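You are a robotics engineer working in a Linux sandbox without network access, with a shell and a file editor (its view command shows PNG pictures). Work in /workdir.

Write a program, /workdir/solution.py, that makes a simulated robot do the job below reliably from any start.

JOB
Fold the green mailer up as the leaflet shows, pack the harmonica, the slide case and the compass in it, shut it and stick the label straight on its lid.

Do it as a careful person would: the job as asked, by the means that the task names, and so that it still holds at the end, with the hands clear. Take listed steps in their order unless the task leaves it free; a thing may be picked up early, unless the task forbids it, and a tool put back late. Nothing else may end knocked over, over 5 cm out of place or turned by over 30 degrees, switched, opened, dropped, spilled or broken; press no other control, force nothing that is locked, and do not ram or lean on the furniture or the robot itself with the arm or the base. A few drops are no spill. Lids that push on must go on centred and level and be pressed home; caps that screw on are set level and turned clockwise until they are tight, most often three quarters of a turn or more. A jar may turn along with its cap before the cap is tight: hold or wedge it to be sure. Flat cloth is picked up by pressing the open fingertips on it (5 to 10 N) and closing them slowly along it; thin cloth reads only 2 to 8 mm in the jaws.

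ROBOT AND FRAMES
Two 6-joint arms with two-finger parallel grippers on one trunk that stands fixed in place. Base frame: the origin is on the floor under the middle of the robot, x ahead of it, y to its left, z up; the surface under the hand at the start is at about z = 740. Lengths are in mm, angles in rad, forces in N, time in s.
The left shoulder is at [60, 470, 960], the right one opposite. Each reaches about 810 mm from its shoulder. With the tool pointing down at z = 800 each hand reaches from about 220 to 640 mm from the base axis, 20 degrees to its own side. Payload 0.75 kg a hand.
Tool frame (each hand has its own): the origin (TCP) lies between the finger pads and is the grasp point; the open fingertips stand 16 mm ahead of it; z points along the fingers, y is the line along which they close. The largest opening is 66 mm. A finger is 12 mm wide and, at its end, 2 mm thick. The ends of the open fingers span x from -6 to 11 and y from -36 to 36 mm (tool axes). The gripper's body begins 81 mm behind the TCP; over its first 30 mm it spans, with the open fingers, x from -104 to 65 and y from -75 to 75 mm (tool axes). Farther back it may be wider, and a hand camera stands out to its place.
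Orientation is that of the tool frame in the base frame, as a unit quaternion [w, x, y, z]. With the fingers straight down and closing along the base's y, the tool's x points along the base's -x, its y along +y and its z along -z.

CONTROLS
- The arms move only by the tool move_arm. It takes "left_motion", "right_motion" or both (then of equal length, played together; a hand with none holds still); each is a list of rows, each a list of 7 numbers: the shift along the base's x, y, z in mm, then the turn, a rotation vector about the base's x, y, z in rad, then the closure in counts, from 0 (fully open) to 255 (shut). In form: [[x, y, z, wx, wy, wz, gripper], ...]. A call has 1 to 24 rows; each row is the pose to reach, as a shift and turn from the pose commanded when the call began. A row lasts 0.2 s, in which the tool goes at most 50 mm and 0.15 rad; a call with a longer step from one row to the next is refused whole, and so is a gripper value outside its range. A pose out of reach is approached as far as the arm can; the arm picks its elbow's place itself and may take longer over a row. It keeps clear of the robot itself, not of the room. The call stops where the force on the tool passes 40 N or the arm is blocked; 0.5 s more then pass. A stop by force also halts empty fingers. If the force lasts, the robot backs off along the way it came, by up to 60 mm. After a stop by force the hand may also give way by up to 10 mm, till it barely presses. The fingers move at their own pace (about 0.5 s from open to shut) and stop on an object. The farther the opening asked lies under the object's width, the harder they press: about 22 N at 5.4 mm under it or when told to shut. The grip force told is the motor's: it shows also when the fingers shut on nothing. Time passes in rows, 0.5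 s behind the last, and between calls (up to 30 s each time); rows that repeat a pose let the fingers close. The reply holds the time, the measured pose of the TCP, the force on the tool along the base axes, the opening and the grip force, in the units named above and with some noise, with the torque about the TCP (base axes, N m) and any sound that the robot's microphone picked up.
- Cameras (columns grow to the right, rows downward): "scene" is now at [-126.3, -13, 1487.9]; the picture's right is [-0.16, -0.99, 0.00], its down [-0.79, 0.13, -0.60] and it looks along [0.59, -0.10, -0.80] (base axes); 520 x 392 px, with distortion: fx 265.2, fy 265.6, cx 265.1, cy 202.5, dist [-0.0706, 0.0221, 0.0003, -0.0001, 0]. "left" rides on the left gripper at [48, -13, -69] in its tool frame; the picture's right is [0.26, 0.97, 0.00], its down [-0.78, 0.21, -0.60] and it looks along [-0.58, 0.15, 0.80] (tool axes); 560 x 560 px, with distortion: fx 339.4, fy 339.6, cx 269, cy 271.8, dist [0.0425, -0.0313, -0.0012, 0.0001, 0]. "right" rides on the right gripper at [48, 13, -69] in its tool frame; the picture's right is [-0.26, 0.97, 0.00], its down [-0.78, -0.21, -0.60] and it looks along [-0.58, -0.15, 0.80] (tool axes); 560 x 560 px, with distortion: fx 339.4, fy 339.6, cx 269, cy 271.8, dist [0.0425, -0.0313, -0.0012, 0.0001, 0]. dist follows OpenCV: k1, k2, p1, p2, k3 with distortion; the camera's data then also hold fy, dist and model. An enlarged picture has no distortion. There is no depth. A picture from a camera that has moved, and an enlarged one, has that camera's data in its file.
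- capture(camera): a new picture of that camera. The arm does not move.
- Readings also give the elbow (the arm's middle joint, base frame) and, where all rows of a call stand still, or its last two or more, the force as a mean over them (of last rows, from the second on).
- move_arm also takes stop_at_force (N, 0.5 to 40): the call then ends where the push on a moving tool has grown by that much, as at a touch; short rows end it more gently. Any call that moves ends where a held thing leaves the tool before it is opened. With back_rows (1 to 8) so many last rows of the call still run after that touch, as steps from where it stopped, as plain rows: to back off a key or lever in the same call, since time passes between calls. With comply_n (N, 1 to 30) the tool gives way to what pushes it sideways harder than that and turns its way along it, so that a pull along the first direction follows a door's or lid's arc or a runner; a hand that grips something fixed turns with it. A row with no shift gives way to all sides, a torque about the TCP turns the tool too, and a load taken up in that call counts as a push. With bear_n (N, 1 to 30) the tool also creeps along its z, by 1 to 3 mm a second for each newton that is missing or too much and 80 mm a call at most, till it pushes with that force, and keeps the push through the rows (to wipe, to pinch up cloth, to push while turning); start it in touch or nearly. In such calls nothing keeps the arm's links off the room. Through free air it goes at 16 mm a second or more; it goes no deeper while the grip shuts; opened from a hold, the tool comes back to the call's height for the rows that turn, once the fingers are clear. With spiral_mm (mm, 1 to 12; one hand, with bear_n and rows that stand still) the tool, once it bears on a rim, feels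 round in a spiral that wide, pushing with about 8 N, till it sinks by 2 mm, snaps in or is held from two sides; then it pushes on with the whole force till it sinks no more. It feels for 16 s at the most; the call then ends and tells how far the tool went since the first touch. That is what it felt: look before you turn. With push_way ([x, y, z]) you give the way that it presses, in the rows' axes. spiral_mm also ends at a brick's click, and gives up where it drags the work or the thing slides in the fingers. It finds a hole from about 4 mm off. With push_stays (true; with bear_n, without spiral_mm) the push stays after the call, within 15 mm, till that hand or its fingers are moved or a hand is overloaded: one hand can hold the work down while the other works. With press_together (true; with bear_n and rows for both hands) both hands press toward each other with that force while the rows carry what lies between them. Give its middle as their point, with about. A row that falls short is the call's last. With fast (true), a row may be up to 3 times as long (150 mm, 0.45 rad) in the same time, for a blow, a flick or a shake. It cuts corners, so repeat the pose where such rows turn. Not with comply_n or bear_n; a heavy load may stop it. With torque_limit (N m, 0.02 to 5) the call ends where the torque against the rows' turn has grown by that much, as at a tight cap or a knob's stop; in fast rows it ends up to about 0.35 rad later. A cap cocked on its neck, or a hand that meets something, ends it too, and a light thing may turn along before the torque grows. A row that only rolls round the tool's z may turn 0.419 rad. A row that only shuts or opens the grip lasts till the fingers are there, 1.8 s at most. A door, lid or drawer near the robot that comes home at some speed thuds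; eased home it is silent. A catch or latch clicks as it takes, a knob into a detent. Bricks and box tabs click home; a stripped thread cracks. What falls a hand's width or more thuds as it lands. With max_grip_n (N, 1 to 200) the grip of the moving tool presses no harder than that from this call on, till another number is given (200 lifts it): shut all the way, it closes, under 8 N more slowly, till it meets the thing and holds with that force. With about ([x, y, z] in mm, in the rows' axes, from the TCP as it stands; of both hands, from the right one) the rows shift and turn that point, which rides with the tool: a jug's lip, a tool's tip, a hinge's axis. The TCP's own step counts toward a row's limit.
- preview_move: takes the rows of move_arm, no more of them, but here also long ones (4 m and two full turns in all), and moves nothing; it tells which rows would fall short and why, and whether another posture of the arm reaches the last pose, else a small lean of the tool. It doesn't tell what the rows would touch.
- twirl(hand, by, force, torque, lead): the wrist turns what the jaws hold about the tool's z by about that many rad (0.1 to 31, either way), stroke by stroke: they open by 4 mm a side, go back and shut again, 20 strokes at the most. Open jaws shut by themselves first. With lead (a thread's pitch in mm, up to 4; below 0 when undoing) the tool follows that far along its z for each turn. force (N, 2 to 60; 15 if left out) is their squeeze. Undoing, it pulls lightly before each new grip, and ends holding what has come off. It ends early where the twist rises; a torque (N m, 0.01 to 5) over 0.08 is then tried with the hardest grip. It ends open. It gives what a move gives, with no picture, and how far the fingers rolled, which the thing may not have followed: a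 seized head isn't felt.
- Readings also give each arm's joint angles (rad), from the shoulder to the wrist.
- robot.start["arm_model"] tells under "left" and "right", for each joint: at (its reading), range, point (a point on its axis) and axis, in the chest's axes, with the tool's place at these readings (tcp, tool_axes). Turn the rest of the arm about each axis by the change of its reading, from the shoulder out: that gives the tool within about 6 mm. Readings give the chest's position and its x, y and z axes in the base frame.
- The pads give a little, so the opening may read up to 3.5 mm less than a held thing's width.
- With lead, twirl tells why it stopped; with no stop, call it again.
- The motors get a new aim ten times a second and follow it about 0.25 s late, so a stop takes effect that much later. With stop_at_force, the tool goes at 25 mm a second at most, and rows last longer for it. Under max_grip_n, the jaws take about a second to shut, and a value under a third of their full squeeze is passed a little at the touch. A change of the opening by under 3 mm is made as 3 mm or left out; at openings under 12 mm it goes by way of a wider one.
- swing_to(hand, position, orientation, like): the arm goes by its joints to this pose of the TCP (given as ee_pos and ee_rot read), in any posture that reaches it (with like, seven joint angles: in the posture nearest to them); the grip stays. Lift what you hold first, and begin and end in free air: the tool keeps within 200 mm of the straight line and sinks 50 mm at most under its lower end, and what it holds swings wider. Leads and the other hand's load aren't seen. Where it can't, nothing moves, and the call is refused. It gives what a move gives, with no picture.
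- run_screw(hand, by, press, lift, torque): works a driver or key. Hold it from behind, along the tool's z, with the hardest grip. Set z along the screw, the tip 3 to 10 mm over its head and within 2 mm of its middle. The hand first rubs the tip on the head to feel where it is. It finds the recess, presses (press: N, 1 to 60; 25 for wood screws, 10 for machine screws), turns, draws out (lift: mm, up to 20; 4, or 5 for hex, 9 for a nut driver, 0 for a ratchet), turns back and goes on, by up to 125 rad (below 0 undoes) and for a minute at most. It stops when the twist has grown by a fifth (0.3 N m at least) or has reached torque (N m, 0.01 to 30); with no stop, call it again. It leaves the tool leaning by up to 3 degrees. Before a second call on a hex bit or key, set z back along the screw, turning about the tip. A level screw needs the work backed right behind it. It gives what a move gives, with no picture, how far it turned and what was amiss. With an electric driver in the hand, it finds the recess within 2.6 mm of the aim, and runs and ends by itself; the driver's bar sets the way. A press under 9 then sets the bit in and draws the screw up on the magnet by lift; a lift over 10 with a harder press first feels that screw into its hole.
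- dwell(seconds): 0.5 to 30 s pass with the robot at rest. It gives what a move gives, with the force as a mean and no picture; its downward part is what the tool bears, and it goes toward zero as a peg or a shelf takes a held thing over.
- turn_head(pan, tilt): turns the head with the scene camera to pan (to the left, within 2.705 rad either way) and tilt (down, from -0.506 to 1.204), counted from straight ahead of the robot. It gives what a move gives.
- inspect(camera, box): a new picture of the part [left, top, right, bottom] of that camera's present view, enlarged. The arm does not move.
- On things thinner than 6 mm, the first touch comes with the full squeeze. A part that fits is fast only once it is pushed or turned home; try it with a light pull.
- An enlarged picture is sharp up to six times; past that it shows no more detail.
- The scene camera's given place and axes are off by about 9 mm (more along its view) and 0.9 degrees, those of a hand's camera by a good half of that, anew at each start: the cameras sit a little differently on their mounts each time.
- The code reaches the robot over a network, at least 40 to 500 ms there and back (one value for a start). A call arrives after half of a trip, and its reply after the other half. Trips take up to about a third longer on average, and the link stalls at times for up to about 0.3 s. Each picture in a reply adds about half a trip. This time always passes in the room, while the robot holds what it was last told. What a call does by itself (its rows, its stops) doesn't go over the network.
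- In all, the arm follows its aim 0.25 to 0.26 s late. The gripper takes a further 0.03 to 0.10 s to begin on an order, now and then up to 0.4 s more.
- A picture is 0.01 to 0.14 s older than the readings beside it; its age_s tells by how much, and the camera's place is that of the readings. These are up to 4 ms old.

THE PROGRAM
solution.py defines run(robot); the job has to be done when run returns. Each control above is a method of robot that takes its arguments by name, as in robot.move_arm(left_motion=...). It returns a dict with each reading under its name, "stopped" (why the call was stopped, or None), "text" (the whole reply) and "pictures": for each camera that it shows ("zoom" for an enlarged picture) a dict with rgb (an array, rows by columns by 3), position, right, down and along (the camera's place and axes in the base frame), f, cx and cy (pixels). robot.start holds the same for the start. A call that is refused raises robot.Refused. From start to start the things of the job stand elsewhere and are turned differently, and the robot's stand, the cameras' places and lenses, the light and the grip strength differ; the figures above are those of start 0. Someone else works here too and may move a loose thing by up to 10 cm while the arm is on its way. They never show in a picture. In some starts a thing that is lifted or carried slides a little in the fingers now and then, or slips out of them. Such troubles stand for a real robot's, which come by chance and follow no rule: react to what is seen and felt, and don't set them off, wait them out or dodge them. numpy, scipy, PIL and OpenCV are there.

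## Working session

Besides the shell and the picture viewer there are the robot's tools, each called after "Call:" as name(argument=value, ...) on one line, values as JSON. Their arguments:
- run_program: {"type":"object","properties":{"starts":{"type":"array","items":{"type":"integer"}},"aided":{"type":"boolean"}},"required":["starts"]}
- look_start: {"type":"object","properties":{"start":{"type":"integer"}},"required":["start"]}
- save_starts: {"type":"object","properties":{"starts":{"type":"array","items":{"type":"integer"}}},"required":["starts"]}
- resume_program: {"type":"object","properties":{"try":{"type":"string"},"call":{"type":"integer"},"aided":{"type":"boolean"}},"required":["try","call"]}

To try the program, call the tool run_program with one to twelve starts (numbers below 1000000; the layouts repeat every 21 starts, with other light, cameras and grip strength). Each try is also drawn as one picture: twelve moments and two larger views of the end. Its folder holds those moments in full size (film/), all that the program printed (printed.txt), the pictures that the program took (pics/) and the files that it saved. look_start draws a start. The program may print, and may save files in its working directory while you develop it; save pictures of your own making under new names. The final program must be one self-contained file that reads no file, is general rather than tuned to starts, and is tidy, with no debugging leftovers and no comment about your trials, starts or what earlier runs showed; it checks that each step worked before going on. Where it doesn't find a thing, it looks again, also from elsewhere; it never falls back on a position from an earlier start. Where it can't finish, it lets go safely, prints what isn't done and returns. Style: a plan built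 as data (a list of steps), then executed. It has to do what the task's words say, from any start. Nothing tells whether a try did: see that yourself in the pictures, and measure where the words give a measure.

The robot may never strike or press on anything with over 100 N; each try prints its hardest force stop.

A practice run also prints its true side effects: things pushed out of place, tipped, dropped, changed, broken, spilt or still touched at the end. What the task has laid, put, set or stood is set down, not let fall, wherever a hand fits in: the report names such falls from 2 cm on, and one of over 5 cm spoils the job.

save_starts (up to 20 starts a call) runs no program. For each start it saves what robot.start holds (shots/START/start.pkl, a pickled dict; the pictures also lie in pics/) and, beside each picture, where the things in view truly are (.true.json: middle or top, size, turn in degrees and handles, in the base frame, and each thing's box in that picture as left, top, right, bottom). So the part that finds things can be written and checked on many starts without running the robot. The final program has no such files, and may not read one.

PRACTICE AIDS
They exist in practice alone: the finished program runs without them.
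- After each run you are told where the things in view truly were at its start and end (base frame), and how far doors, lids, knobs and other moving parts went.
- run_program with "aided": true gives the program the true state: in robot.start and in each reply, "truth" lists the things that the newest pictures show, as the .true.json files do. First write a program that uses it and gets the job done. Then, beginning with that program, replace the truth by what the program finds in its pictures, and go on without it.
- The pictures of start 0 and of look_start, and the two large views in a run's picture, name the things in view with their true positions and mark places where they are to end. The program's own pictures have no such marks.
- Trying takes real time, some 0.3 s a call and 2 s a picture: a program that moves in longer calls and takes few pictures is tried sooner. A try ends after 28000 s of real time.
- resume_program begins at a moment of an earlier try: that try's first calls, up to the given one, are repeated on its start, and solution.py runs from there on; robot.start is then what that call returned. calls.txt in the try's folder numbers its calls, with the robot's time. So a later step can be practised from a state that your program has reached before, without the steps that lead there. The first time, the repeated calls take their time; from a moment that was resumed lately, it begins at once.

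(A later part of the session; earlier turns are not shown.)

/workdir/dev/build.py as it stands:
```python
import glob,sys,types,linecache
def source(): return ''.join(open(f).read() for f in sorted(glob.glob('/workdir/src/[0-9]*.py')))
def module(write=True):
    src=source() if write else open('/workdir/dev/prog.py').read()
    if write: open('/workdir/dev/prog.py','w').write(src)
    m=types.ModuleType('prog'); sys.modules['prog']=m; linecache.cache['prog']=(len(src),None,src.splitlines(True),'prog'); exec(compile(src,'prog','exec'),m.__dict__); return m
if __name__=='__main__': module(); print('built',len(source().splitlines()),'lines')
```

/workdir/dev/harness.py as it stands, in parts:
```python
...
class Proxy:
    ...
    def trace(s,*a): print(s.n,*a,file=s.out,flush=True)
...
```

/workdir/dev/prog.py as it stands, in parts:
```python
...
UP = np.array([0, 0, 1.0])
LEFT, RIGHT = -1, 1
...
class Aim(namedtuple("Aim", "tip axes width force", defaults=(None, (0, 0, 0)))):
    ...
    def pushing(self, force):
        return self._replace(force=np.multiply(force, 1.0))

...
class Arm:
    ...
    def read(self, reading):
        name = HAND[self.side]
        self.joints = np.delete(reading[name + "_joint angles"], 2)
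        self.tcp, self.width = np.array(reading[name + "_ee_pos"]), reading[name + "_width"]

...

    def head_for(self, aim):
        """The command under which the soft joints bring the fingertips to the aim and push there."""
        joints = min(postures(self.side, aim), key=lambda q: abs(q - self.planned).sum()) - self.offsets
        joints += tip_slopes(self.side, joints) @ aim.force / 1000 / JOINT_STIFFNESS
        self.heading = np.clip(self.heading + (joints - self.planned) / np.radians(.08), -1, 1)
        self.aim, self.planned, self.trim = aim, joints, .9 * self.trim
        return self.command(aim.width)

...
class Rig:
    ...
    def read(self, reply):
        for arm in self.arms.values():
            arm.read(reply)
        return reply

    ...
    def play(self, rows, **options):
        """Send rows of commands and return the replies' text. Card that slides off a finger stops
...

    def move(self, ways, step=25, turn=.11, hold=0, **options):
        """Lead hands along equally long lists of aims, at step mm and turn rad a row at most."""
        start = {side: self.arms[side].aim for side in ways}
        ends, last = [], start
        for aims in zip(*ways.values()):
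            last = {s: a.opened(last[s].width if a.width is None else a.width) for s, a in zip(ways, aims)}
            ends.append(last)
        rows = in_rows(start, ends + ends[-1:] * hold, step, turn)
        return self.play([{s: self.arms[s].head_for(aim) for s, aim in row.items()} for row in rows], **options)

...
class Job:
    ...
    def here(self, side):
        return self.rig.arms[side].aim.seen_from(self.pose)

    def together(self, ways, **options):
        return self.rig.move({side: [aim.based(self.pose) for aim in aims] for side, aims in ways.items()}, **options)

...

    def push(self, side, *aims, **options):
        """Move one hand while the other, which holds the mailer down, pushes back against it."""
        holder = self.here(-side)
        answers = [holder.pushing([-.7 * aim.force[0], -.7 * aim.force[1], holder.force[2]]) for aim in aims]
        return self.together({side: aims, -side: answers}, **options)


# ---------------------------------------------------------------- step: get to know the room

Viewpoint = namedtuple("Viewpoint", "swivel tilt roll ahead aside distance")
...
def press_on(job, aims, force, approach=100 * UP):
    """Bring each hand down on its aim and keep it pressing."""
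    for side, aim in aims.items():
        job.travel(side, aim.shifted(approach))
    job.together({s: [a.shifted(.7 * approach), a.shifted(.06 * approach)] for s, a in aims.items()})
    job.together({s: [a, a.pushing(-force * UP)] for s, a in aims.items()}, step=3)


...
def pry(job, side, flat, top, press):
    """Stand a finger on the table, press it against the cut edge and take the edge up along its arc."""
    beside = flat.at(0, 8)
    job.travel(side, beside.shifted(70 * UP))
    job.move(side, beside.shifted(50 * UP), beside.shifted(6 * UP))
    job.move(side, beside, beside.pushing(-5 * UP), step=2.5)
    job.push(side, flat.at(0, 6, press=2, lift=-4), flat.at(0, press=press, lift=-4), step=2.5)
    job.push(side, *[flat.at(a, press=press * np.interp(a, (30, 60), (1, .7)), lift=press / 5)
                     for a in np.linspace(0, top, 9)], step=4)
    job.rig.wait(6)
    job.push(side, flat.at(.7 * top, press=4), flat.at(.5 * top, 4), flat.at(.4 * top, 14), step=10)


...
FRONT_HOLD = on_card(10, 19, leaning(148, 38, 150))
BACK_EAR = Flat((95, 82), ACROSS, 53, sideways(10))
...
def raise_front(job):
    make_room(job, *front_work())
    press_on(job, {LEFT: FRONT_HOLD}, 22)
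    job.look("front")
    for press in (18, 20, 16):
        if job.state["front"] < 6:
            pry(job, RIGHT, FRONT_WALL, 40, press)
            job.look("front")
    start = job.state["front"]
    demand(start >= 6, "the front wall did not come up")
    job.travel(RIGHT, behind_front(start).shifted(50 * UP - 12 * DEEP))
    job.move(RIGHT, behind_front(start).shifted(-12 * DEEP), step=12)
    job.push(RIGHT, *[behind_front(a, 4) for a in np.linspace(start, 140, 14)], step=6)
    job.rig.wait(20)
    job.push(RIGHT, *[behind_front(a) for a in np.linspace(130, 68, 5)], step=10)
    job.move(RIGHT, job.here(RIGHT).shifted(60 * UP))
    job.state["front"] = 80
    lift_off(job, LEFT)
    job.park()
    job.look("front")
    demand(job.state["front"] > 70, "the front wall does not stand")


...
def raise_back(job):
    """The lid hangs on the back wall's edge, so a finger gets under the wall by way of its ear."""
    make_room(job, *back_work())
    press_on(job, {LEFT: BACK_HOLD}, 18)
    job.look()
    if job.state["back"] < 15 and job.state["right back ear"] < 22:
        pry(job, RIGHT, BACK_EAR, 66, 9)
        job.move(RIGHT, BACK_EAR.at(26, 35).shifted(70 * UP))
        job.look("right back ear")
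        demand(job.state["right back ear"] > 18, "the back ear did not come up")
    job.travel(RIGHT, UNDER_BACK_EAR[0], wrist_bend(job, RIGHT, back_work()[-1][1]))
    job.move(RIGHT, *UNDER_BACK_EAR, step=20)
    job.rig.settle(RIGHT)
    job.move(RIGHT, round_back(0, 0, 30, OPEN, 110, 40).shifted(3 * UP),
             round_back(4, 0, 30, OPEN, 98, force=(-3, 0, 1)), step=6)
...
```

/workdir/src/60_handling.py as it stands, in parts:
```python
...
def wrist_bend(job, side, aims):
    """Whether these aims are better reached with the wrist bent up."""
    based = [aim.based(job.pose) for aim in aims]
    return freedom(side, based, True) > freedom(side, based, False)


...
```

Call:
run_program(starts=[11,0,13], aided=true)

```text
start 11: the program ran to its end; ended at 145 s after 102 calls; force stops 1, the hardest at 40 N; side effects: none; picture: runs/075_start11/film.png
truly, at the start (base frame, mm): green mailer middle [356.0, -4.0, 741.0], turned -90.0 degrees; harmonica middle [379.0, -297.0, 757.0], turned 5.0 degrees; green mailer inside top [360.0, -4.0, 743.0], turned -90.0 degrees; slide case middle [365.0, -468.0, 756.0], turned 6.0 degrees; compass middle [402.0, -382.0, 756.0], turned -18.0 degrees; label middle [367.0, 372.0, 815.0], turned -97.0 degrees; green mailer front wall middle [271.0, -4.0, 741.0], turned to 0.0 degrees (shut 90.0, open 0.0); green mailer left front ear middle [272.0, 116.0, 741.0], turned to -0.0 degrees (shut 90.0, open 0.0); green mailer left outer wall middle [357.0, 123.0, 741.0], turned to -0.0 degrees (shut 90.0, open 0.0); green mailer right front ear middle [271.0, -123.0, 741.0], turned to -0.0 degrees (shut 90.0, open 0.0); green mailer back wall middle [442.0, -5.0, 741.0], turned to -0.0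 degrees (shut 90.0, open 0.0); green mailer right outer wall middle [355.0, -132.0, 741.0], turned to -0.0 degrees (shut 90.0, open 0.0); green mailer left wall top middle [357.0, 156.0, 741.0], turned to 0.0 degrees (shut 90.0, open 0.0); green mailer left back ear middle [441.0, 115.0, 741.0], turned to 0.0 degrees (shut 90.0, open 0.0); green mailer right wall top middle [355.0, -164.0, 741.0], turned to 0.0 degrees (shut 90.0, open 0.0); green mailer left inner wall middle [357.0, 187.0, 741.0], turned to 0.0 degrees (shut 90.0, open 0.0)
truly, at the end (base frame, mm): green mailer middle [400.0, 12.0, 741.0], turned -91.0 degrees; harmonica middle [379.0, -297.0, 757.0], turned 5.0 degrees; green mailer inside top [404.0, 11.0, 743.0], turned -91.0 degrees; slide case middle [365.0, -468.0, 756.0], turned 6.0 degrees; compass middle [402.0, -382.0, 756.0], turned -18.0 degrees; label middle [367.0, 372.0, 815.0], turned -97.0 degrees; label feeder middle [412.0, 366.0, 777.0], turned -97.0 degrees; keepsake board middle [382.0, -382.0, 744.0], turned 2.0 degrees; green mailer left inner wall middle [403.0, 203.0, 742.0], turned to -0.0 degrees (shut 90.0, open 0.0); green mailer right inner wall middle [398.0, -180.0, 742.0], turned to -0.0 degrees (shut 90.0, open 0.0); green mailer left wall top middle [402.0, 171.0, 742.0], turned to -0.0 degrees (shut 90.0, open 0.0); green mailer left front ear middle [318.0, 132.0, 742.0], turned to 0.0 degrees (shut 90.0, open 0.0); green mailer right wall top middle [398.0, -148.0, 742.0], turned to 0.0 degrees (shut 90.0, open 0.0); green mailer left outer wall middle [402.0, 139.0, 742.0], turned to 0.1 degrees (shut 90.0, open 0.0); green mailer right front ear middle [314.0, -107.0, 742.0], turned to 0.0 degrees (shut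 90.0, open 0.0); green mailer right outer wall middle [399.0, -116.0, 742.0], turned to 0.1 degrees (shut 90.0, open 0.0)
truly, parts that move: green mailer front wall turns from 90 (shut) to 0 (open) degrees: 0 at the start, 0 to 0 on the way, 0 at the end; green mailer left front ear turns from 90 (shut) to 0 (open) degrees: -0 at the start, -0 to -0 on the way, 0 at the end; green mailer left outer wall turns from 90 (shut) to 0 (open) degrees: -0 at the start, -0 to 0.2 on the way, 0.1 at the end; green mailer right front ear turns from 90 (shut) to 0 (open) degrees: -0 at the start, -0 to -0 on the way, 0 at the end; green mailer back wall turns from 90 (shut) to 0 (open) degrees: -0 at the start, -0 to 0.1 on the way, -0 at the end; green mailer right outer wall turns from 90 (shut) to 0 (open) degrees: -0 at the start, -0 to 0.2 on the way, 0.1 at the end; green mailer left wall top turns from 90 (shut) to 0 (open) degrees: 0 at the start, 0 to 0 on the way, -0 at the end; green mailer left back ear turns from 90 (shut) to 0 (open) degrees: 0 at the start, 0 to 0.1 on the way, 0.1 at the end
91 raise_front:1280>pry:1245 stopped in row 7 (left hand): the force on the tool passed its limit at 40 N (the readings are from after the stop)
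Trouble while trying to raise the front wall: stopped in row 7 (left hand): the force on the tool passed its limit at 40 N (the readings are from after the stop); the commanded pose is now the measured one
FAILED 2 raise the front wall @78 397,10,-90.4 d[-0.4 -0.  -0.4] rr=0/0+-1

start 0: the program ran to its end; ended at 173 s after 122 calls; force stops 1, the hardest at 40 N; side effects: none; picture: runs/075_start0/film.png
truly, at the start (base frame, mm): green mailer middle [363.0, -69.0, 741.0], turned -113.0 degrees; harmonica middle [482.0, -531.0, 757.0], turned -179.0 degrees; green mailer inside top [367.0, -71.0, 743.0], turned -113.0 degrees; slide case middle [508.0, -362.0, 756.0], turned -178.0 degrees; compass middle [465.0, -445.0, 756.0], turned 158.0 degrees; label middle [400.0, 259.0, 815.0], turned -92.0 degrees; green mailer front wall middle [285.0, -36.0, 741.0], turned to 0.0 degrees (shut 90.0, open 0.0); green mailer left front ear middle [333.0, 74.0, 741.0], turned to -0.0 degrees (shut 90.0, open 0.0); green mailer left outer wall middle [413.0, 48.0, 741.0], turned to -0.0 degrees (shut 90.0, open 0.0); green mailer right front ear middle [239.0, -147.0, 741.0], turned to -0.0 degrees (shut 90.0, open 0.0); green mailer left wall top middle [426.0, 78.0, 741.0], turned to 0.0 degrees (shut 90.0, open 0.0); green mailer right outer wall middle [314.0, -187.0, 741.0], turned to -0.0 degrees (shut 90.0, open 0.0); green mailer back wall middle [442.0, -103.0, 741.0], turned to -0.0 degrees (shut 90.0, open 0.0); green mailer left inner wall middle [438.0, 107.0, 741.0], turned to 0.0 degrees (shut 90.0, open 0.0); green mailer left back ear middle [488.0, 8.0, 741.0], turned to 0.0 degrees (shut 90.0, open 0.0); green mailer right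 wall top middle [301.0, -216.0, 741.0], turned to 0.0 degrees (shut 90.0, open 0.0)
truly, at the end (base frame, mm): green mailer middle [378.0, -31.0, 742.0], turned -91.0 degrees; harmonica middle [482.0, -531.0, 757.0], turned -179.0 degrees; green mailer inside top [382.0, -31.0, 743.0], turned -91.0 degrees; slide case middle [508.0, -362.0, 756.0], turned -178.0 degrees; compass middle [465.0, -445.0, 756.0], turned 158.0 degrees; label middle [400.0, 259.0, 815.0], turned -92.0 degrees; label feeder middle [445.0, 258.0, 777.0], turned -92.0 degrees; keepsake board middle [485.0, -446.0, 744.0], turned 178.0 degrees; green mailer right inner wall middle [374.0, -223.0, 742.0], turned to -0.0 degrees (shut 90.0, open 0.0); green mailer right wall top middle [375.0, -191.0, 742.0], turned to -0.0 degrees (shut 90.0, open 0.0); green mailer right front ear middle [292.0, -149.0, 742.0], turned to 0.0 degrees (shut 90.0, open 0.0); green mailer left inner wall middle [382.0, 160.0, 742.0], turned to -0.0 degrees (shut 90.0, open 0.0); green mailer right outer wall middle [376.0, -159.0, 742.0], turned to 0.0 degrees (shut 90.0, open 0.0); green mailer left wall top middle [381.0, 129.0, 742.0], turned to 0.0 degrees (shut 90.0, open 0.0); green mailer right back ear middle [460.0, -153.0, 742.0], turned to 0.1 degrees (shut 90.0, open 0.0); green mailer left front ear middle [297.0, 90.0, 742.0], turned to 0.1 degrees (shut 90.0, open 0.0)
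truly, parts that move: green mailer front wall turns from 90 (shut) to 0 (open) degrees: 0 at the start, 0 to 0 on the way, 0 at the end; green mailer left front ear turns from 90 (shut) to 0 (open) degrees: -0 at the start, -0 to 0.1 on the way, 0.1 at the end; green mailer left outer wall turns from 90 (shut) to 0 (open) degrees: -0 at the start, -0 to 0.2 on the way, 0.1 at the end; green mailer right front ear turns from 90 (shut) to 0 (open) degrees: -0 at the start, -0 to -0 on the way, 0 at the end; green mailer left wall top turns from 90 (shut) to 0 (open) degrees: 0 at the start, 0 to 0 on the way, 0 at the end; green mailer right outer wall turns from 90 (shut) to 0 (open) degrees: -0 at the start, -0 to 0.1 on the way, 0 at the end; green mailer back wall turns from 90 (shut) to 0 (open) degrees: -0 at the start, -0 to -0 on the way, 0 at the end; green mailer left inner wall turns from 90 (shut) to 0 (open) degrees: 0 at the start, 0 to 0 on the way, -0 at the end
110 raise_front:1280>pry:1245 stopped in row 7 (left hand): the force on the tool passed its limit at 40 N (the readings are from after the stop)
Trouble while trying to raise the front wall: stopped in row 7 (left hand): the force on the tool passed its limit at 40 N (the readings are from after the stop); the commanded pose is now the measured one
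FAILED 2 raise the front wall @96 378,-27,-90.7 d[-0.6  0.1  0.4] lr=0/0+-1

start 13: the program crashed; ended at 222 s after 146 calls; force stops 0; side effects: ml box is still touched; picture: runs/075_start13/film.png
truly, at the start (base frame, mm): green mailer middle [364.0, -22.0, 741.0], turned -79.0 degrees; harmonica middle [419.0, -392.0, 757.0], turned -82.0 degrees; green mailer inside top [368.0, -21.0, 743.0], turned -79.0 degrees; slide case middle [248.0, -388.0, 756.0], turned -81.0 degrees; compass middle [336.0, -420.0, 756.0], turned -105.0 degrees; label middle [370.0, 364.0, 815.0], turned -105.0 degrees; keepsake board middle [334.0, -400.0, 744.0], turned -85.0 degrees; green mailer right inner wall middle [402.0, -210.0, 741.0], turned to 0.0 degrees (shut 90.0, open 0.0); green mailer front wall middle [281.0, -39.0, 741.0], turned to 0.0 degrees (shut 90.0, open 0.0); green mailer left front ear middle [258.0, 79.0, 741.0], turned to -0.0 degrees (shut 90.0, open 0.0); green mailer left outer wall middle [339.0, 103.0, 741.0], turned to -0.0 degrees (shut 90.0, open 0.0); green mailer right wall top middle [396.0, -179.0, 741.0], turned to 0.0 degrees (shut 90.0, open 0.0); green mailer left wall top middle [332.0, 135.0, 741.0], turned to 0.0 degrees (shut 90.0, open 0.0); green mailer left inner wall middle [326.0, 166.0, 741.0], turned to 0.0 degrees (shut 90.0, open 0.0); green mailer back wall middle [448.0, -5.0, 741.0], turned to -0.0 degrees (shut 90.0, open 0.0); green mailer left back ear middle [423.0, 112.0, 741.0], turned to 0.0 degrees (shut 90.0, open 0.0)
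truly, at the end (base frame, mm): green mailer middle [377.0, 57.0, 741.0], turned -87.0 degrees; harmonica middle [419.0, -392.0, 757.0], turned -82.0 degrees; green mailer inside top [381.0, 57.0, 743.0], turned -87.0 degrees; slide case middle [248.0, -388.0, 756.0], turned -81.0 degrees; compass middle [336.0, -420.0, 756.0], turned -105.0 degrees; label middle [370.0, 364.0, 815.0], turned -105.0 degrees; green mailer front wall middle [318.0, 53.0, 770.0], turned to 84.5 degrees (shut 90.0, open 0.0); green mailer back wall middle [463.0, 61.0, 741.0], turned to 0.0 degrees (shut 90.0, open 0.0); green mailer right outer wall middle [385.0, -71.0, 742.0], turned to 0.0 degrees (shut 90.0, open 0.0); green mailer right front ear middle [324.0, -66.0, 769.0], turned to -3.3 degrees (shut 90.0, open 0.0); green mailer right back ear middle [468.0, -58.0, 742.0], turned to 0.0 degrees (shut 90.0, open 0.0); green mailer right wall top middle [386.0, -103.0, 742.0], turned to 0.0 degrees (shut 90.0, open 0.0); green mailer left outer wall middle [370.0, 184.0, 742.0], turned to 0.0 degrees (shut 90.0, open 0.0); green mailer left front ear middle [310.0, 173.0, 769.0], turned to -3.3 degrees (shut 90.0, open 0.0); green mailer right inner wall middle [388.0, -135.0, 742.0], turned to 0.0 degrees (shut 90.0, open 0.0); green mailer right lid wing middle [554.0, -42.0, 742.0], turned to 0.1 degrees (shut 90.0, open 0.0)
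truly, parts that move: green mailer right inner wall turns from 90 (shut) to 0 (open) degrees: 0 at the start, 0 to 0 on the way, 0 at the end; green mailer front wall turns from 90 (shut) to 0 (open) degrees: 0 at the start, 0 to 142.2 on the way, 84.5 at the end; green mailer left front ear turns from 90 (shut) to 0 (open) degrees: -0 at the start, -16 to -0 on the way, -3.3 at the end; green mailer left outer wall turns from 90 (shut) to 0 (open) degrees: -0 at the start, -0 to 0.1 on the way, 0 at the end; green mailer right wall top turns from 90 (shut) to 0 (open) degrees: 0 at the start, 0 to 0 on the way, 0 at the end; green mailer left wall top turns from 90 (shut) to 0 (open) degrees: 0 at the start, 0 to 0 on the way, -0 at the end; green mailer left inner wall turns from 90 (shut) to 0 (open) degrees: 0 at the start, 0 to 0 on the way, -0 at the end; green mailer back wall turns from 90 (shut) to 0 (open) degrees: -0 at the start, -0 to -0 on the way, 0 at the end
Traceback (most recent call last):
  File "solution.py", line 3, in run
    def run(robot): main(robot,tries=1)
                    ~~~~^^^^^^^^^^^^^^^
  File "/workdir/dev/harness.py", line 82, in main
    snap(job,'%d %s'%(i,step.aim)); n=px.n; ok=P.carry_out(job,step)
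                                               ~~~~~~~~~~~^^^^^^^^^^
  File "prog", line 1421, in carry_out
    step.action(job, *step.arguments)
    ~~~~~~~~~~~^^^^^^^^^^^^^^^^^^^^^^
  File "prog", line 1330, in raise_back
    job.travel(RIGHT, UNDER_BACK_EAR[0], wrist_bend(job, RIGHT, back_work()[-1][1]))
    ~~~~~~~~~~^^^^^^^^^^^^^^^^^^^^^^^^^^^^^^^^^^^^^^^^^^^^^^^^^^^^^^^^^^^^^^^^^^^^^^
  File "prog", line 1027, in travel
    self.go(side, aim.based(self.pose), bent_up)
    ~~~~~~~^^^^^^^^^^^^^^^^^^^^^^^^^^^^^^^^^^^^^
  File "prog", line 1016, in go
    stops = Router(self.rig, side, self.obstacles(), self.load[side]).route(postures(side, aim)[bent_up])
                                                                            ~~~~~~~~~~~~~~~~~~~^^^^^^^^^
TypeError: list indices must be integers or slices, not numpy.bool
```

```bash
cd /workdir && sed -i 's/    return freedom(side, based, True) > freedom(side, based, False)/    return bool(freedom(side, based, True) > freedom(side, based, False))/' src/60_handling.py; cat > dev/tr.sh <<'EOF'
#!/bin/bash
# tr.sh run from to : compact trace
awk -v a=$2 -v b=${3:-99999} '$1>=a && $1<=b' /workdir/runs/$1/trace.txt | grep -vE "^[0-9]+ (inspect|capture)" | sed -E 's/^([0-9]+) [0-9]+ ([a-z_]+:[0-9]+>)*/\1 /; s/>wait:[0-9]+//; s/\[ +/[/g; s/ +/ /g; s/\. / /g; s/\.\]/]/g' | cut -c1-190
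EOF
chmod +x dev/tr.sh; dev/tr.sh 075_start13 100; dev/tr.sh 075_start11 80 92
```

```text
100 LOOK 394,39,-89.4 d[0.3 0.6 -0.3] 
100 END 1 square the blank True 394,39,-89.4 d[0.3 0.6 -0.3]
100 SNAP 2 raise the front wall
101 LOOK 394,39,-89.4 d[0.2 0.7 -0.3] 
104 press_on:1129 |l [9 18 11] e[-1 -0.8 -1.6] f[-5 -6 2] w0/26 
105 press_on:1130 |l [10 19 7] e[-0.1 0.2 0.2] f[8 7 28] w0/26 
106 LOOK 393,39,-89.4 d[-0.1 0.9 -0.3] lr=0/0+-1 
110 pry:1243 |r [21 -93 11] e[0.5 -1.6 -2 ] f[-2 1 3] w66/0 
111 pry:1244 |r [21 -93 9] e[0.6 -1.8 1.3] f[0 0 17] w66/0 
112 pry:1245 |l [9 19 7] e[-1.2 -0.4 0.1] f[3 23 28] w0/25 |r [22 -81 9] e[1.9 2.3 1.3] f[2 -24 11] w66/0 
113 pry:1246 |l [9 17 6] e[-0.8 -2.3 -0.2] f[-2 8 20] w0/26 |r [23 -63 51] e[2.6 6.7 6 ] f[2 -18 7] w66/1 
114 wait:371 |l [9 17 6] e[-0.8 -2.5 -0.2] f[-1 14 20] w0/26 |r [23 -51 61] e[3.1 19 15.6] f[-1 -11 8] w66/0 
115 pry:1249 |l [10 16 6] e[-0.6 -2.8 -0.2] f[6 3 12] w0/26 |r [18 -93 38] e[-2.4 1.3 10.9] f[-5 2 0] w66/0 
116 LOOK 393,39,-89.4 d[0.5 0.2 -0.3] F=34/32 lr=0/0+-1 
118 raise_front:1285 |r [21 -86 30] e[0.9 -0.5 -1.2] f[-1 0 3] w66/0 
119 raise_front:1286 |l [9 17 7] e[-1.1 -3 -0.1] f[-1 -3 13] w0/26 |r [22 -9 38] e[2.4 0.4 0.5] f[14 -11 8] w20/2 
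120 wait:371 |l [9 17 7] e[-1.2 -2.8 -0 ] f[1 0 12] w0/26 |r [22 -7 36] e[2.2 2 -1.4] f[5 -6 7] w20/2 
121 raise_front:1288 |l [9 17 7] e[-1.2 -2.8 -0 ] f[1 -4 12] w0/26 |r [21 -54 52] e[1.2 0.1 -1 ] f[-11 6 -2] w55/0 
122 raise_front:1289 |r [20 -54 112] e[-0.2 -0.4 -1.1] f[1 0 -4] w55/0 
123 lift_off:1135 |l [10 21 103] e[-0.9 1.3 -3.2] f[1 0 -3] w0/26 
129 LOOK 394,40,-89.4 d[0.3 -0 -0.3] F=85/? lfe=0/-3 rfe=0/-3 
129 END 2 raise the front wall True 394,40,-89.4 d[0.3 -0 -0.3] F=85/? lfe=0/-3 rfe=0/-3
129 SNAP 3 raise the back wall
130 LOOK 394,40,-89.4 d[0.3 -0.1 -0.3] F=85/? lfe=0/-3 rfe=0/-3 
134 press_on:1129 |l [0 19 12] e[0.1 -0.5 -0 ] f[-4 -3 2] w0/26 
135 press_on:1130 |l [1 20 6] e[1.2 0 0.4] f[11 8 20] w0/26 
136 LOOK 393,41,-89.4 d[-0.4 0.7 -0.3] F=85/84 lfe=0/-3 rfe=0/-3 rr=0/0+-1 
139 pry:1243 |r [125 81 11] e[1.3 -1 -1 ] f[-1 1 2] w66/0 
140 pry:1244 |r [126 81 7] e[2 -1.5 0.6] f[0 1 19] w66/0 
141 pry:1245 |l [3 16 7] e[2.5 -4.6 0.9] f[-5 1 4] w0/26 |r [112 78 7] e[-3.4 -3.6 1.3] f[13 -3 4] w66/0 
142 pry:1246 |l [8 10 6] e[7.8 -10.9 0.1] f[5 0 20] w0/26 |r [78 72 48] e[-7.4 -9.5 -6.7] f[10 -9 1] w66/0 
143 wait:371 |l [8 10 6] e[7.6 -11 0.1] f[5 0 19] w0/25 |r [77 73 48] e[-8.2 -9.5 -6.8] f[6 -6 2] w66/0 
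144 pry:1249 |l [8 10 6] e[7.4 -10.8 0.1] f[13 -1 21] w0/26 |r [123 81 35] e[-0.1 -1.3 -1.1] f[-9 9 -2] w66/0 
145 raise_back:1327 |r [142 84 114] e[-0.2 1.9 -0.5] f[-1 0 -3] w66/0 
146 LOOK 381,56,-87.0 d[0.5 0 0 ] F=85/84 lfe=0/-3 rfe=0/-3 rbe=34/0 
83 press_on:1129 |l [10 18 13] e[0.5 -1.1 -0 ] f[-6 -6 3] w0/19 
84 press_on:1130 |l [11 18 6] e[1 -1.1 -0.7] f[13 11 25] w0/19 
85 LOOK 397,10,-90.4 d[-0.4 -0 -0.4] rr=0/0+-1 
89 pry:1243 |r [23 -92 13] e[2.9 -0.6 0 ] f[-2 1 2] w66/0 
90 pry:1244 |r [24 -92 8] e[3.5 -1.3 0.4] f[11 -3 16] w66/0 
91 pry:1245 |l [10 15 8] e[0.4 -4.6 1.3] f[-5 -5 2] w0/0 |r [22 -82 8] e[2.1 1.4 0.3] f[-2 1 2] w66/0 stopped in row 7 (left hand): the force on the tool passed its limit at 40 N (the readin
```

```bash
cd /workdir && python3 - <<'EOF'
def sub(p,*pairs):
    s=open(p).read()
    for a,b in zip(pairs[::2],pairs[1::2]):
        assert a in s,(p,a); s=s.replace(a,b)
    open(p,'w').write(s)
open('dev/ed.py','w').write('''def sub(p,*pairs):
    p='/workdir/src/'+p+'.py' if '/' not in p else p
    s=open(p).read()
    for a,b in zip(pairs[::2],pairs[1::2]):
        assert s.count(a)==1,(p,a,s.count(a)); s=s.replace(a,b)
    open(p,'w').write(s)
def swap(p,a,b,new):
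    """replace from marker a up to (not including) marker b; b=None: to the end"""
    p='/workdir/src/'+p+'.py' if '/' not in p else p
    s=open(p).read(); i=s.index(a); j=s.index(b,i+1) if b else len(s)
    open(p,'w').write(s[:i]+new+s[j:])
''')
import sys; sys.path.insert(0,'dev'); from ed import *
sub('20_arms','''    def head_for(self, aim):
        """The command under which the soft joints bring the fingertips to the aim and push there."""''','''    def head_for(self, aim, steady=False):
        """The command under which the soft joints bring the fingertips to the aim and push there.
        A steady hand is not to move, so its joints' friction is left to hold it."""''',
"self.heading = np.clip(self.heading + (joints - self.planned) / np.radians(.08), -1, 1)","self.heading = np.clip(self.heading + (joints - self.planned) / np.radians(.08), -1, 1) * (not steady)",
"def move(self, ways, step=25, turn=.11, hold=0, **options):","def move(self, ways, step=25, turn=.11, hold=0, steady=None, **options):",
"return self.play([{s: self.arms[s].head_for(aim) for s, aim in row.items()} for row in rows], **options)",
"""orders = [{s: self.arms[s].head_for(aim, s == steady) for s, aim in row.items()} for row in rows]
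        return self.play(orders, **options)""")
swap('50_job','    def push(self',None,'''    def push(self, side, *aims, **options):
        """Move one hand while the other, which holds the mailer down, takes what the table's
        friction leaves of the push."""
        holder, pushes = self.here(-side), [np.multiply(aim.force, [1, 1, 0]) for aim in aims]
        answers = [holder.pushing(holder.force * UP - push * (1 - 5 / max(5, np.linalg.norm(push)))) for push in pushes]
        return self.together({side: aims, -side: answers}, steady=-side, **options)


''')
sub('65_walls','press=press * np.interp(a, (30, 60), (1, .7)), lift=press / 5)','press=np.interp(a, (22, 45), (press, min(press, 10))), lift=press / 5)',
'pry(job, RIGHT, BACK_EAR, 66, 9)','pry(job, RIGHT, BACK_EAR, 66, 8)','press_on(job, {LEFT: FRONT_HOLD}, 22)','press_on(job, {LEFT: FRONT_HOLD}, 21)')
EOF
python3 dev/build.py
```

```text
built 1441 lines
```

Call:
run_program(starts=[11,0,6], aided=true)

```text
start 11: the program ran to its end; ended at 201 s after 119 calls; force stops 0; side effects: none; picture: runs/076_start11/film.png
truly, at the start (base frame, mm): green mailer middle [356.0, -4.0, 741.0], turned -90.0 degrees; harmonica middle [379.0, -297.0, 757.0], turned 5.0 degrees; green mailer inside top [360.0, -4.0, 743.0], turned -90.0 degrees; slide case middle [365.0, -468.0, 756.0], turned 6.0 degrees; compass middle [402.0, -382.0, 756.0], turned -18.0 degrees; label middle [367.0, 372.0, 815.0], turned -97.0 degrees; green mailer front wall middle [271.0, -4.0, 741.0], turned to 0.0 degrees (shut 90.0, open 0.0); green mailer left front ear middle [272.0, 116.0, 741.0], turned to -0.0 degrees (shut 90.0, open 0.0); green mailer left outer wall middle [357.0, 123.0,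 741.0], turned to -0.0 degrees (shut 90.0, open 0.0); green mailer right front ear middle [271.0, -123.0, 741.0], turned to -0.0 degrees (shut 90.0, open 0.0); green mailer back wall middle [442.0, -5.0, 741.0], turned to -0.0 degrees (shut 90.0, open 0.0); green mailer right outer wall middle [355.0, -132.0, 741.0], turned to -0.0 degrees (shut 90.0, open 0.0); green mailer left wall top middle [357.0, 156.0, 741.0], turned to 0.0 degrees (shut 90.0, open 0.0); green mailer left back ear middle [441.0, 115.0, 741.0], turned to 0.0 degrees (shut 90.0, open 0.0); green mailer right wall top middle [355.0, -164.0, 741.0], turned to 0.0 degrees (shut 90.0, open 0.0); green mailer left inner wall middle [357.0, 187.0, 741.0], turned to 0.0 degrees (shut 90.0, open 0.0)
truly, at the end (base frame, mm): green mailer middle [454.0, 58.0, 741.0], turned -81.0 degrees; harmonica middle [379.0, -297.0, 757.0], turned 5.0 degrees; green mailer inside top [458.0, 58.0, 743.0], turned -81.0 degrees; slide case middle [365.0, -468.0, 756.0], turned 6.0 degrees; compass middle [402.0, -382.0, 756.0], turned -18.0 degrees; label middle [367.0, 372.0, 815.0], turned -97.0 degrees; label feeder middle [412.0, 366.0, 777.0], turned -97.0 degrees; keepsake board middle [382.0, -382.0, 744.0], turned 2.0 degrees; green mailer left inner wall middle [425.0, 247.0, 742.0], turned to 0.0 degrees (shut 90.0, open 0.0); green mailer left wall top middle [430.0, 216.0, 742.0], turned to 0.0 degrees (shut 90.0, open 0.0); green mailer left front ear middle [353.0, 163.0, 742.0], turned to 0.1 degrees (shut 90.0, open 0.0); green mailer left outer wall middle [435.0, 184.0, 742.0], turned to 0.0 degrees (shut 90.0, open 0.0); green mailer left back ear middle [519.0, 189.0, 742.0], turned to 0.1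 degrees (shut 90.0, open 0.0); green mailer right inner wall middle [483.0, -132.0, 742.0], turned to 0.0 degrees (shut 90.0, open 0.0)
truly, parts that move: green mailer front wall turns from 90 (shut) to 0 (open) degrees: 0 at the start, 0 to 0.4 on the way, 0.1 at the end; green mailer left front ear turns from 90 (shut) to 0 (open) degrees: -0 at the start, -0 to 0.1 on the way, 0.1 at the end; green mailer left outer wall turns from 90 (shut) to 0 (open) degrees: -0 at the start, -0 to 0.2 on the way, 0 at the end; green mailer right front ear turns from 90 (shut) to 0 (open) degrees: -0 at the start, -0 to 0.1 on the way, 0.1 at the end; green mailer back wall turns from 90 (shut) to 0 (open) degrees: -0 at the start, -0 to -0 on the way, -0 at the end; green mailer right outer wall turns from 90 (shut) to 0 (open) degrees: -0 at the start, -0 to 0.1 on the way, 0 at the end; green mailer left wall top turns from 90 (shut) to 0 (open) degrees: 0 at the start, 0 to 0 on the way, 0 at the end; green mailer left back ear turns from 90 (shut) to 0 (open) degrees: 0 at the start, 0 to 0.1 on the way, 0.1 at the end
Trouble while trying to raise the front wall: the front wall did not come up
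FAILED 2 raise the front wall @78 446,58,-81.3 d[ 0.6  0.1 -0.3] lr=0/0+-1 rr=0/0+-1

start 0: the program ran to its end; ended at 354 s after 196 calls; force stops 0; side effects: none; picture: runs/076_start0/film.png
truly, at the start (base frame, mm): green mailer middle [363.0, -69.0, 741.0], turned -113.0 degrees; harmonica middle [482.0, -531.0, 757.0], turned -179.0 degrees; green mailer inside top [367.0, -71.0, 743.0], turned -113.0 degrees; slide case middle [508.0, -362.0, 756.0], turned -178.0 degrees; compass middle [465.0, -445.0, 756.0], turned 158.0 degrees; label middle [400.0, 259.0, 815.0], turned -92.0 degrees; green mailer front wall middle [285.0, -36.0, 741.0], turned to 0.0 degrees (shut 90.0, open 0.0); green mailer left front ear middle [333.0, 74.0, 741.0], turned to -0.0 degrees (shut 90.0, open 0.0); green mailer left outer wall middle [413.0, 48.0, 741.0], turned to -0.0 degrees (shut 90.0, open 0.0); green mailer right front ear middle [239.0, -147.0, 741.0], turned to -0.0 degrees (shut 90.0, open 0.0); green mailer left wall top middle [426.0, 78.0, 741.0], turned to 0.0 degrees (shut 90.0, open 0.0); green mailer right outer wall middle [314.0, -187.0, 741.0], turned to -0.0 degrees (shut 90.0, open 0.0); green mailer back wall middle [442.0, -103.0, 741.0], turned to -0.0 degrees (shut 90.0, open 0.0); green mailer left inner wall middle [438.0, 107.0, 741.0], turned to 0.0 degrees (shut 90.0, open 0.0); green mailer left back ear middle [488.0, 8.0, 741.0], turned to 0.0 degrees (shut 90.0, open 0.0); green mailer right wall top middle [301.0, -216.0, 741.0], turned to 0.0 degrees (shut 90.0, open 0.0)
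truly, at the end (base frame, mm): green mailer middle [321.0, -149.0, 741.0], turned -123.0 degrees; harmonica middle [482.0, -531.0, 757.0], turned -179.0 degrees; green mailer inside top [324.0, -152.0, 743.0], turned -123.0 degrees; slide case middle [508.0, -362.0, 756.0], turned -178.0 degrees; compass middle [465.0, -445.0, 756.0], turned 158.0 degrees; label middle [400.0, 260.0, 815.0], turned -92.0 degrees; green mailer right lid wing middle [369.0, -309.0, 831.0], turned to -1.4 degrees (shut 90.0, open 0.0); green mailer right back ear middle [315.0, -288.0, 766.0], turned to 10.3 degrees (shut 90.0, open 0.0); green mailer tuck flap middle [469.0, -245.0, 893.0], turned to 0.0 degrees (shut 90.0, open 0.0); green mailer right inner wall middle [217.0, -310.0, 742.0], turned to -0.4 degrees (shut 90.0, open 0.0); green mailer right wall top middle [234.0, -284.0, 742.0], turned to -0.3 degrees (shut 90.0, open 0.0); green mailer lid middle [427.0, -218.0, 830.0], turned to -0.3 degrees (shut 90.0, open 0.0); green mailer right outer wall middle [252.0, -257.0, 742.0], turned to 0.4 degrees (shut 90.0, open 0.0); label feeder middle [445.0, 258.0, 777.0], turned -92.0 degrees; green mailer right front ear middle [200.0, -214.0, 767.0], turned to 0.4 degrees (shut 90.0, open 0.0); keepsake board middle [485.0, -446.0, 744.0], turned 178.0 degrees
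truly, parts that move: green mailer front wall turns from 90 (shut) to 0 (open) degrees: 0 at the start, 0 to 119.5 on the way, 69.7 at the end; green mailer left front ear turns from 90 (shut) to 0 (open) degrees: -0 at the start, -0 to -0 on the way, 0 at the end; green mailer left outer wall turns from 90 (shut) to 0 (open) degrees: -0 at the start, -0 to 0.3 on the way, 0.1 at the end; green mailer right front ear turns from 90 (shut) to 0 (open) degrees: -0 at the start, -0 to 0.4 on the way, 0.4 at the end; green mailer left wall top turns from 90 (shut) to 0 (open) degrees: 0 at the start, 0 to 0.1 on the way, 0.1 at the end; green mailer right outer wall turns from 90 (shut) to 0 (open) degrees: -0 at the start, -1 to 0.4 on the way, 0.4 at the end; green mailer back wall turns from 90 (shut) to 0 (open) degrees: -0 at the start, -0 to 114.1 on the way, 51.8 at the end; green mailer left inner wall turns from 90 (shut) to 0 (open) degrees: 0 at the start, 0 to 0 on the way, 0 at the end
187 raise_back:1350 right hand out of reach, approached as far as the arm can: row 14 (row 14: joint 6 at its end (1 is at the shoulder); short by 10.0 mm and 0.07 rad)
Trouble while trying to raise the back wall: a place is out of reach
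FAILED 3 raise the back wall @138 411,-38,-84.4 d[-0.6 -0.6 -0.3] F=71/70 rbe=31/31

start 6: the program ran to its end; ended at 215 s after 133 calls; force stops 0; side effects: none; picture: runs/076_start6/film.png
truly, at the start (base frame, mm): green mailer middle [281.0, 69.0, 741.0], turned -80.0 degrees; harmonica middle [502.0, -326.0, 757.0], turned -57.0 degrees; green mailer inside top [285.0, 70.0, 743.0], turned -80.0 degrees; slide case middle [346.0, -395.0, 756.0], turned -56.0 degrees; compass middle [439.0, -386.0, 756.0], turned -80.0 degrees; label middle [358.0, 344.0, 815.0], turned -56.0 degrees; green mailer back wall middle [365.0, 85.0, 741.0], turned to -0.0 degrees (shut 90.0, open 0.0); keepsake board middle [429.0, -369.0, 744.0], turned -60.0 degrees; green mailer right back ear middle [385.0, -34.0, 741.0], turned to 0.0 degrees (shut 90.0, open 0.0); green mailer lid middle [448.0, 100.0, 741.0], turned to -0.0 degrees (shut 90.0, open 0.0); green mailer right outer wall middle [304.0, -56.0, 741.0], turned to -0.0 degrees (shut 90.0, open 0.0); green mailer left back ear middle [342.0, 202.0, 741.0], turned to 0.0 degrees (shut 90.0, open 0.0); green mailer front wall middle [197.0, 54.0, 741.0], turned to 0.0 degrees (shut 90.0, open 0.0); green mailer right lid wing middle [468.0, -7.0, 741.0], turned to 0.0 degrees (shut 90.0, open 0.0); green mailer right wall top middle [310.0, -88.0, 741.0], turned to 0.0 degrees (shut 90.0, open 0.0); green mailer left outer wall middle [258.0, 195.0, 741.0], turned to -0.0 degrees (shut 90.0, open 0.0)
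truly, at the end (base frame, mm): green mailer middle [460.0, 60.0, 742.0], turned -65.0 degrees; harmonica middle [502.0, -326.0, 757.0], turned -57.0 degrees; green mailer inside top [463.0, 61.0, 743.0], turned -65.0 degrees; slide case middle [346.0, -395.0, 756.0], turned -56.0 degrees; compass middle [439.0, -386.0, 756.0], turned -80.0 degrees; label middle [358.0, 344.0, 815.0], turned -56.0 degrees; label feeder middle [395.0, 369.0, 777.0], turned -56.0 degrees; keepsake board middle [429.0, -369.0, 744.0], turned -60.0 degrees; green mailer left inner wall middle [377.0, 233.0, 742.0], turned to 0.0 degrees (shut 90.0, open 0.0); green mailer left wall top middle [391.0, 204.0, 742.0], turned to 0.1 degrees (shut 90.0, open 0.0); green mailer left front ear middle [345.0, 138.0, 766.0], turned to 0.0 degrees (shut 90.0, open 0.0); green mailer left outer wall middle [405.0, 175.0, 742.0], turned to 0.3 degrees (shut 90.0, open 0.0); green mailer left back ear middle [484.0, 204.0, 742.0], turned to 0.1 degrees (shut 90.0, open 0.0)
truly, parts that move: green mailer back wall turns from 90 (shut) to 0 (open) degrees: -0 at the start, -0 to -0 on the way, -0 at the end; green mailer right back ear turns from 90 (shut) to 0 (open) degrees: 0 at the start, 0 to 0.1 on the way, 0.1 at the end; green mailer lid turns from 90 (shut) to 0 (open) degrees: -0 at the start, -0 to -0 on the way, -0 at the end; green mailer right outer wall turns from 90 (shut) to 0 (open) degrees: -0 at the start, -0 to 0.1 on the way, 0 at the end; green mailer left back ear turns from 90 (shut) to 0 (open) degrees: 0 at the start, 0 to 0.1 on the way, 0.1 at the end; green mailer front wall turns from 90 (shut) to 0 (open) degrees: 0 at the start, 0 to 105 on the way, 61.4 at the end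; green mailer right lid wing turns from 90 (shut) to 0 (open) degrees: 0 at the start, 0 to 0.1 on the way, 0.1 at the end; green mailer right wall top turns from 90 (shut) to 0 (open) degrees: 0 at the start, -0.1 to 0 on the way, -0 at the end
Trouble while trying to raise the front wall: the front wall does not stand
FAILED 2 raise the front wall @84 465,52,-65.2 d[ 0.5 -2.7  0.4] F=63/?
```

```bash
cd /workdir && dev/tr.sh 076_start11 83 102;echo; dev/tr.sh 076_start0 100 190 | grep -vE "lift_off|SNAP|END"
```

```text
83 press_on:1133 |l [11 18 6] e[1 -0.7 -0.4] f[8 7 24] w0/18 
84 LOOK 396,55,-88.5 d[0.4 0.8 -0.4] lr=0/0+-1 
88 pry:1246 |r [22 -93 13] e[2.2 -2.4 0 ] f[-2 0 2] w66/0 
89 pry:1247 |r [23 -94 8] e[3.4 -3.1 0.4] f[10 -4 16] w66/0 
90 pry:1248 |l [11 15 6] e[0.7 -4.2 -0.5] f[0 18 20] w0/19 |r [24 -81 7] e[3.9 2.4 0.2] f[9 -27 7] w66/0 
91 pry:1249 |l [13 5 6] e[3 -14 -0.5] f[-1 3 21] w0/18 |r [38 -37 45] e[17.7 32.7 -0.2] f[1 -1 -3] w66/0 
92 wait:372 |l [13 5 6] e[3 -14 -0.6] f[-1 2 24] w0/19 |r [36 -37 49] e[15.8 33.2 3.3] f[0 1 -3] w66/0 
93 pry:1252 |l [13 6 6] e[3 -13.8 -0.5] f[-1 -11 20] w0/19 |r [20 -94 26] e[0.3 0.1 -1.5] f[-10 5 -2] w66/0 
94 LOOK 408,54,-87.9 d[-0.3 0.3 0.2] lr=0/0+-1 rr=0/0+-1 
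96 pry:1246 |r [23 -90 13] e[3.3 0.6 0.2] f[-3 1 1] w66/0 
97 pry:1247 |r [24 -91 7] e[4.5 -0 0.2] f[8 -2 14] w66/0 
98 pry:1248 |l [11 -6 6] e[2.7 -13.5 -0.8] f[-6 9 25] w0/19 |r [25 -80 8] e[4.7 3.1 0.6] f[14 -31 10] w66/1 
99 pry:1249 |l [14 -12 6] e[5 -18.7 -0.4] f[-2 -4 20] w0/19 |r [39 -35 44] e[19.5 34.7 -1.3] f[-2 1 -3] w66/0 
100 wait:372 |l [14 -12 6] e[5 -18.7 -0.5] f[-3 -2 21] w0/19 |r [38 -35 48] e[17.8 35 2.3] f[-1 1 -3] w66/0 
101 pry:1252 |l [12 -8 6] e[3 -14.9 -0.5] f[-3 -12 20] w0/19 |r [21 -95 25] e[1 -0.6 -2.2] f[-11 5 -2] w66/0 
102 LOOK 431,55,-84.7 d[0.5 0.3 0.3] lr=0/0+-1 rr=0/0+-1 

101 press_on:1132 |l [10 19 13] e[-0.3 0.1 0.2] f[-4 -4 3] w0/17 
102 press_on:1133 |l [11 20 10] e[0.5 0.6 2.9] f[2 3 28] w0/17 
103 LOOK 378,-27,-90.9 d[-0.8 0.3 0.2] lr=0/0+-1 
108 pry:1246 |r [22 -93 11] e[2 -1.9 -1.9] f[-3 0 2] w66/0 
109 pry:1247 |r [23 -93 8] e[2.6 -2.2 1.2] f[5 -1 18] w66/0 
110 pry:1248 |l [9 18 10] e[0 -0.5 3.2] f[4 22 23] w0/17 |r [23 -80 9] e[2.5 2.9 1.4] f[9 -28 10] w66/0 
111 pry:1249 |l [12 10 10] e[2.9 -9.1 3.1] f[2 7 22] w0/17 |r [32 -44 44] e[11.9 25.4 -1.2] f[1 0 -4] w66/0 
112 wait:372 |l [12 10 10] e[3 -9.1 3.1] f[1 5 23] w0/18 |r [30 -44 47] e[9.6 26.1 1.9] f[-1 1 -4] w66/0 
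113 pry:1252 |l [12 10 10] e[3.1 -8.9 2.9] f[-1 -7 21] w0/17 |r [20 -94 27] e[0 0.2 -0.6] f[-7 2 -2] w66/0 
114 LOOK 390,-28,-89.2 d[-0.9 0.6 -0.1] F=4/2 lr=0/0+-1 rr=0/0+-1 
116 pry:1246 |r [22 -91 13] e[2.4 -0.3 -0.6] f[-2 2 3] w66/0 
117 pry:1247 |r [23 -91 9] e[2.8 -0.3 1.2] f[-1 1 19] w66/0 
118 pry:1248 |l [10 -2 10] e[2.5 -9 3 ] f[-2 19 24] w0/18 |r [22 -80 9] e[2.2 3.5 1.3] f[10 -32 9] w66/0 
119 pry:1249 |l [14 -9 10] e[5.9 -16.2 3.2] f[-1 1 20] w0/17 |r [30 -54 39] e[10.2 16.3 -6 ] f[0 -4 -8] w66/0 
120 wait:372 |l [14 -9 10] e[5.8 -16.1 3.1] f[0 1 22] w0/17 |r [30 -51 43] e[10.2 18.5 -2.7] f[-1 -3 -6] w66/0 
121 pry:1252 |l [14 -9 10] e[5.9 -15.9 3 ] f[0 -9 21] w0/17 |r [21 -96 27] e[0.5 -1.1 -0.2] f[-8 3 -3] w66/0 
122 LOOK 406,-29,-86.7 d[-0.7 0.4 0.3] F=21/18 lr=0/0+-1 rr=0/0+-1 
124 raise_front:1288 |r [21 -91 19] e[1.4 -0.6 -1.3] f[-2 1 1] w66/0 
125 raise_front:1289 |l [5 -14 9] e[-0.8 -3.9 2.8] f[1 -1 22] w0/17 |r [21 -17 46] e[0.9 -8.3 8.6] f[7 -8 5] w21/1 
126 raise_front:1289 |l [5 -13 9] e[-1 -3.6 2.7] f[2 0 21] w0/17 |r [20 -10 43] e[0.4 -0.9 4.9] f[16 -18 15] w22/4 
127 wait:372 |l [5 -12 9] e[-1.2 -2.6 2.8] f[1 0 20] w0/17 |r [20 -9 42] e[0.4 0.4 4.7] f[10 -15 16] w22/5 
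128 raise_front:1291 |l [5 -12 10] e[-1 -2.7 3 ] f[-1 -2 21] w0/17 |r [21 -55 52] e[0.7 -1 -0.8] f[-8 5 -2] w54/0 
129 raise_front:1292 |r [19 -54 113] e[-1.3 -0.4 -0.2] f[0 -1 -4] w54/0 
138 LOOK 421,-23,-84.6 d[-0.1 0.5 0.4] F=71/? 
139 LOOK 421,-23,-84.6 d[-0.1 0.5 0.4] F=71/? 
144 press_on:1132 |l [-76 68 7] e[-0.9 -1.7 -2.1] f[-5 -4 2] w0/17 |r [75 67 5] e[0.2 -3.1 -4.1] f[4 -8 4] w0/16 
145 press_on:1133 |l [-74 70 6] e[1.4 0.3 2.8] f[5 4 18] w0/17 |r [74 69 5] e[-0.5 -0.6 1.1] f[-4 7 19] w0/16 
146 slide_mailer:1201 |l [-56 61 7] e[-2.6 2 3 ] f[10 8 7] w0/17 |r [97 45 5] e[0.4 -0.3 0.9] f[8 -4 17] w0/15 
152 LOOK 413,-41,-86.5 d[-1 -0.5 0.5] F=71/? 
156 press_on:1132 |l [1 18 10] e[1.2 -1.6 -1.3] f[-11 -4 3] w0/17 
157 press_on:1133 |l [3 20 10] e[3.4 -0.3 4.1] f[13 7 22] w0/17 
158 LOOK 415,-43,-86.4 d[-0.5 -0.4 -0.3] F=71/70 lr=0/0+-1 rr=0/0+-1 
161 pry:1246 |r [124 82 10] e[0.5 -0.4 -2 ] f[-1 2 1] w66/0 
162 pry:1247 |r [124 82 7] e[0.9 -0.2 0.9] f[-2 5 16] w66/0 
163 pry:1248 |l [-1 16 10] e[0.7 -2.7 4.1] f[-8 -3 15] w0/17 |r [112 81 7] e[-3.1 -0.5 0.9] f[17 -8 8] w66/0 
164 pry:1249 |l [-3 15 10] e[-0.6 -3.2 4.2] f[4 0 20] w0/18 |r [84 81 52] e[-0.7 -1.4 -3 ] f[11 -7 7] w66/0 
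165 wait:372 |l [-3 16 10] e[-0.6 -3.1 4.2] f[2 0 21] w0/17 |r [83 80 53] e[-1.9 -1.8 -2.2] f[9 -4 8] w66/0 
166 pry:1252 |l [-3 15 10] e[-0.6 -3.2 4.2] f[1 0 19] w0/18 |r [123 82 36] e[-0.1 0.2 0.4] f[-4 10 -1] w66/0 
167 raise_back:1330 |r [142 84 116] e[-0.1 1.5 1.3] f[0 -2 -4] w66/0 
168 LOOK 411,-38,-84.4 d[-0.6 -0.6 -0.3] F=71/70 rbe=31/31 
171 raise_back:1334 |r [130 94 32] e[1.6 -0.8 -2 ] f[2 -8 5] w66/0 
172 settle:456 |r [129 97 34] e[0.4 2.3 -0 ] f[1 -2 -3] w66/0 
173 settle:456 |r [128 96 35] e[-0.8 1.6 1.4] f[-1 9 -5] w66/0 
174 settle:456 |r [129 95 34] e[0.3 0.6 0.4] f[-1 9 -4] w66/0 
175 raise_back:1336 |r [81 96 32] e[-0.2 -1.5 0.2] f[3 7 -5] w66/0 
176 raise_back:1338 |r [91 55 45] e[1.1 -0.4 -2.8] f[4 7 1] w47/4 
177 wait:372 |l [3 18 10] e[-0.8 -3.2 4.3] f[-2 -2 19] w0/17 |r [91 54 45] e[1 -1.9 -2.8] f[3 7 2] w47/2 
178 raise_back:1341 |r [82 94 39] e[8.3 6.7 4.1] f[8 -8 14] w46/0 
179 raise_back:1342 |r [84 51 40] e[2 0.2 -5.2] f[2 2 -6] w22/2 
180 raise_back:1344 |r [84 60 40] e[2.5 0.1 -3.8] f[5 -11 5] w2/22 
181 raise_back:1347 |r [85 60 41] e[2.5 -0.1 -3.6] f[0 1 13] w2/22 
187 raise_back:1350 |r [84 36 38] e[2.5 15.2 12.8] f[0 5 2] w2/22 right hand out of reach, approached as far as the arm can: row 14 (row 14: joint 6 at its end (1 is at the shoulder); short 
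190 let_go:1404 |r [85 35 38] e[0.4 -0.9 -0.5] f[-2 6 -3] w13/2 
```

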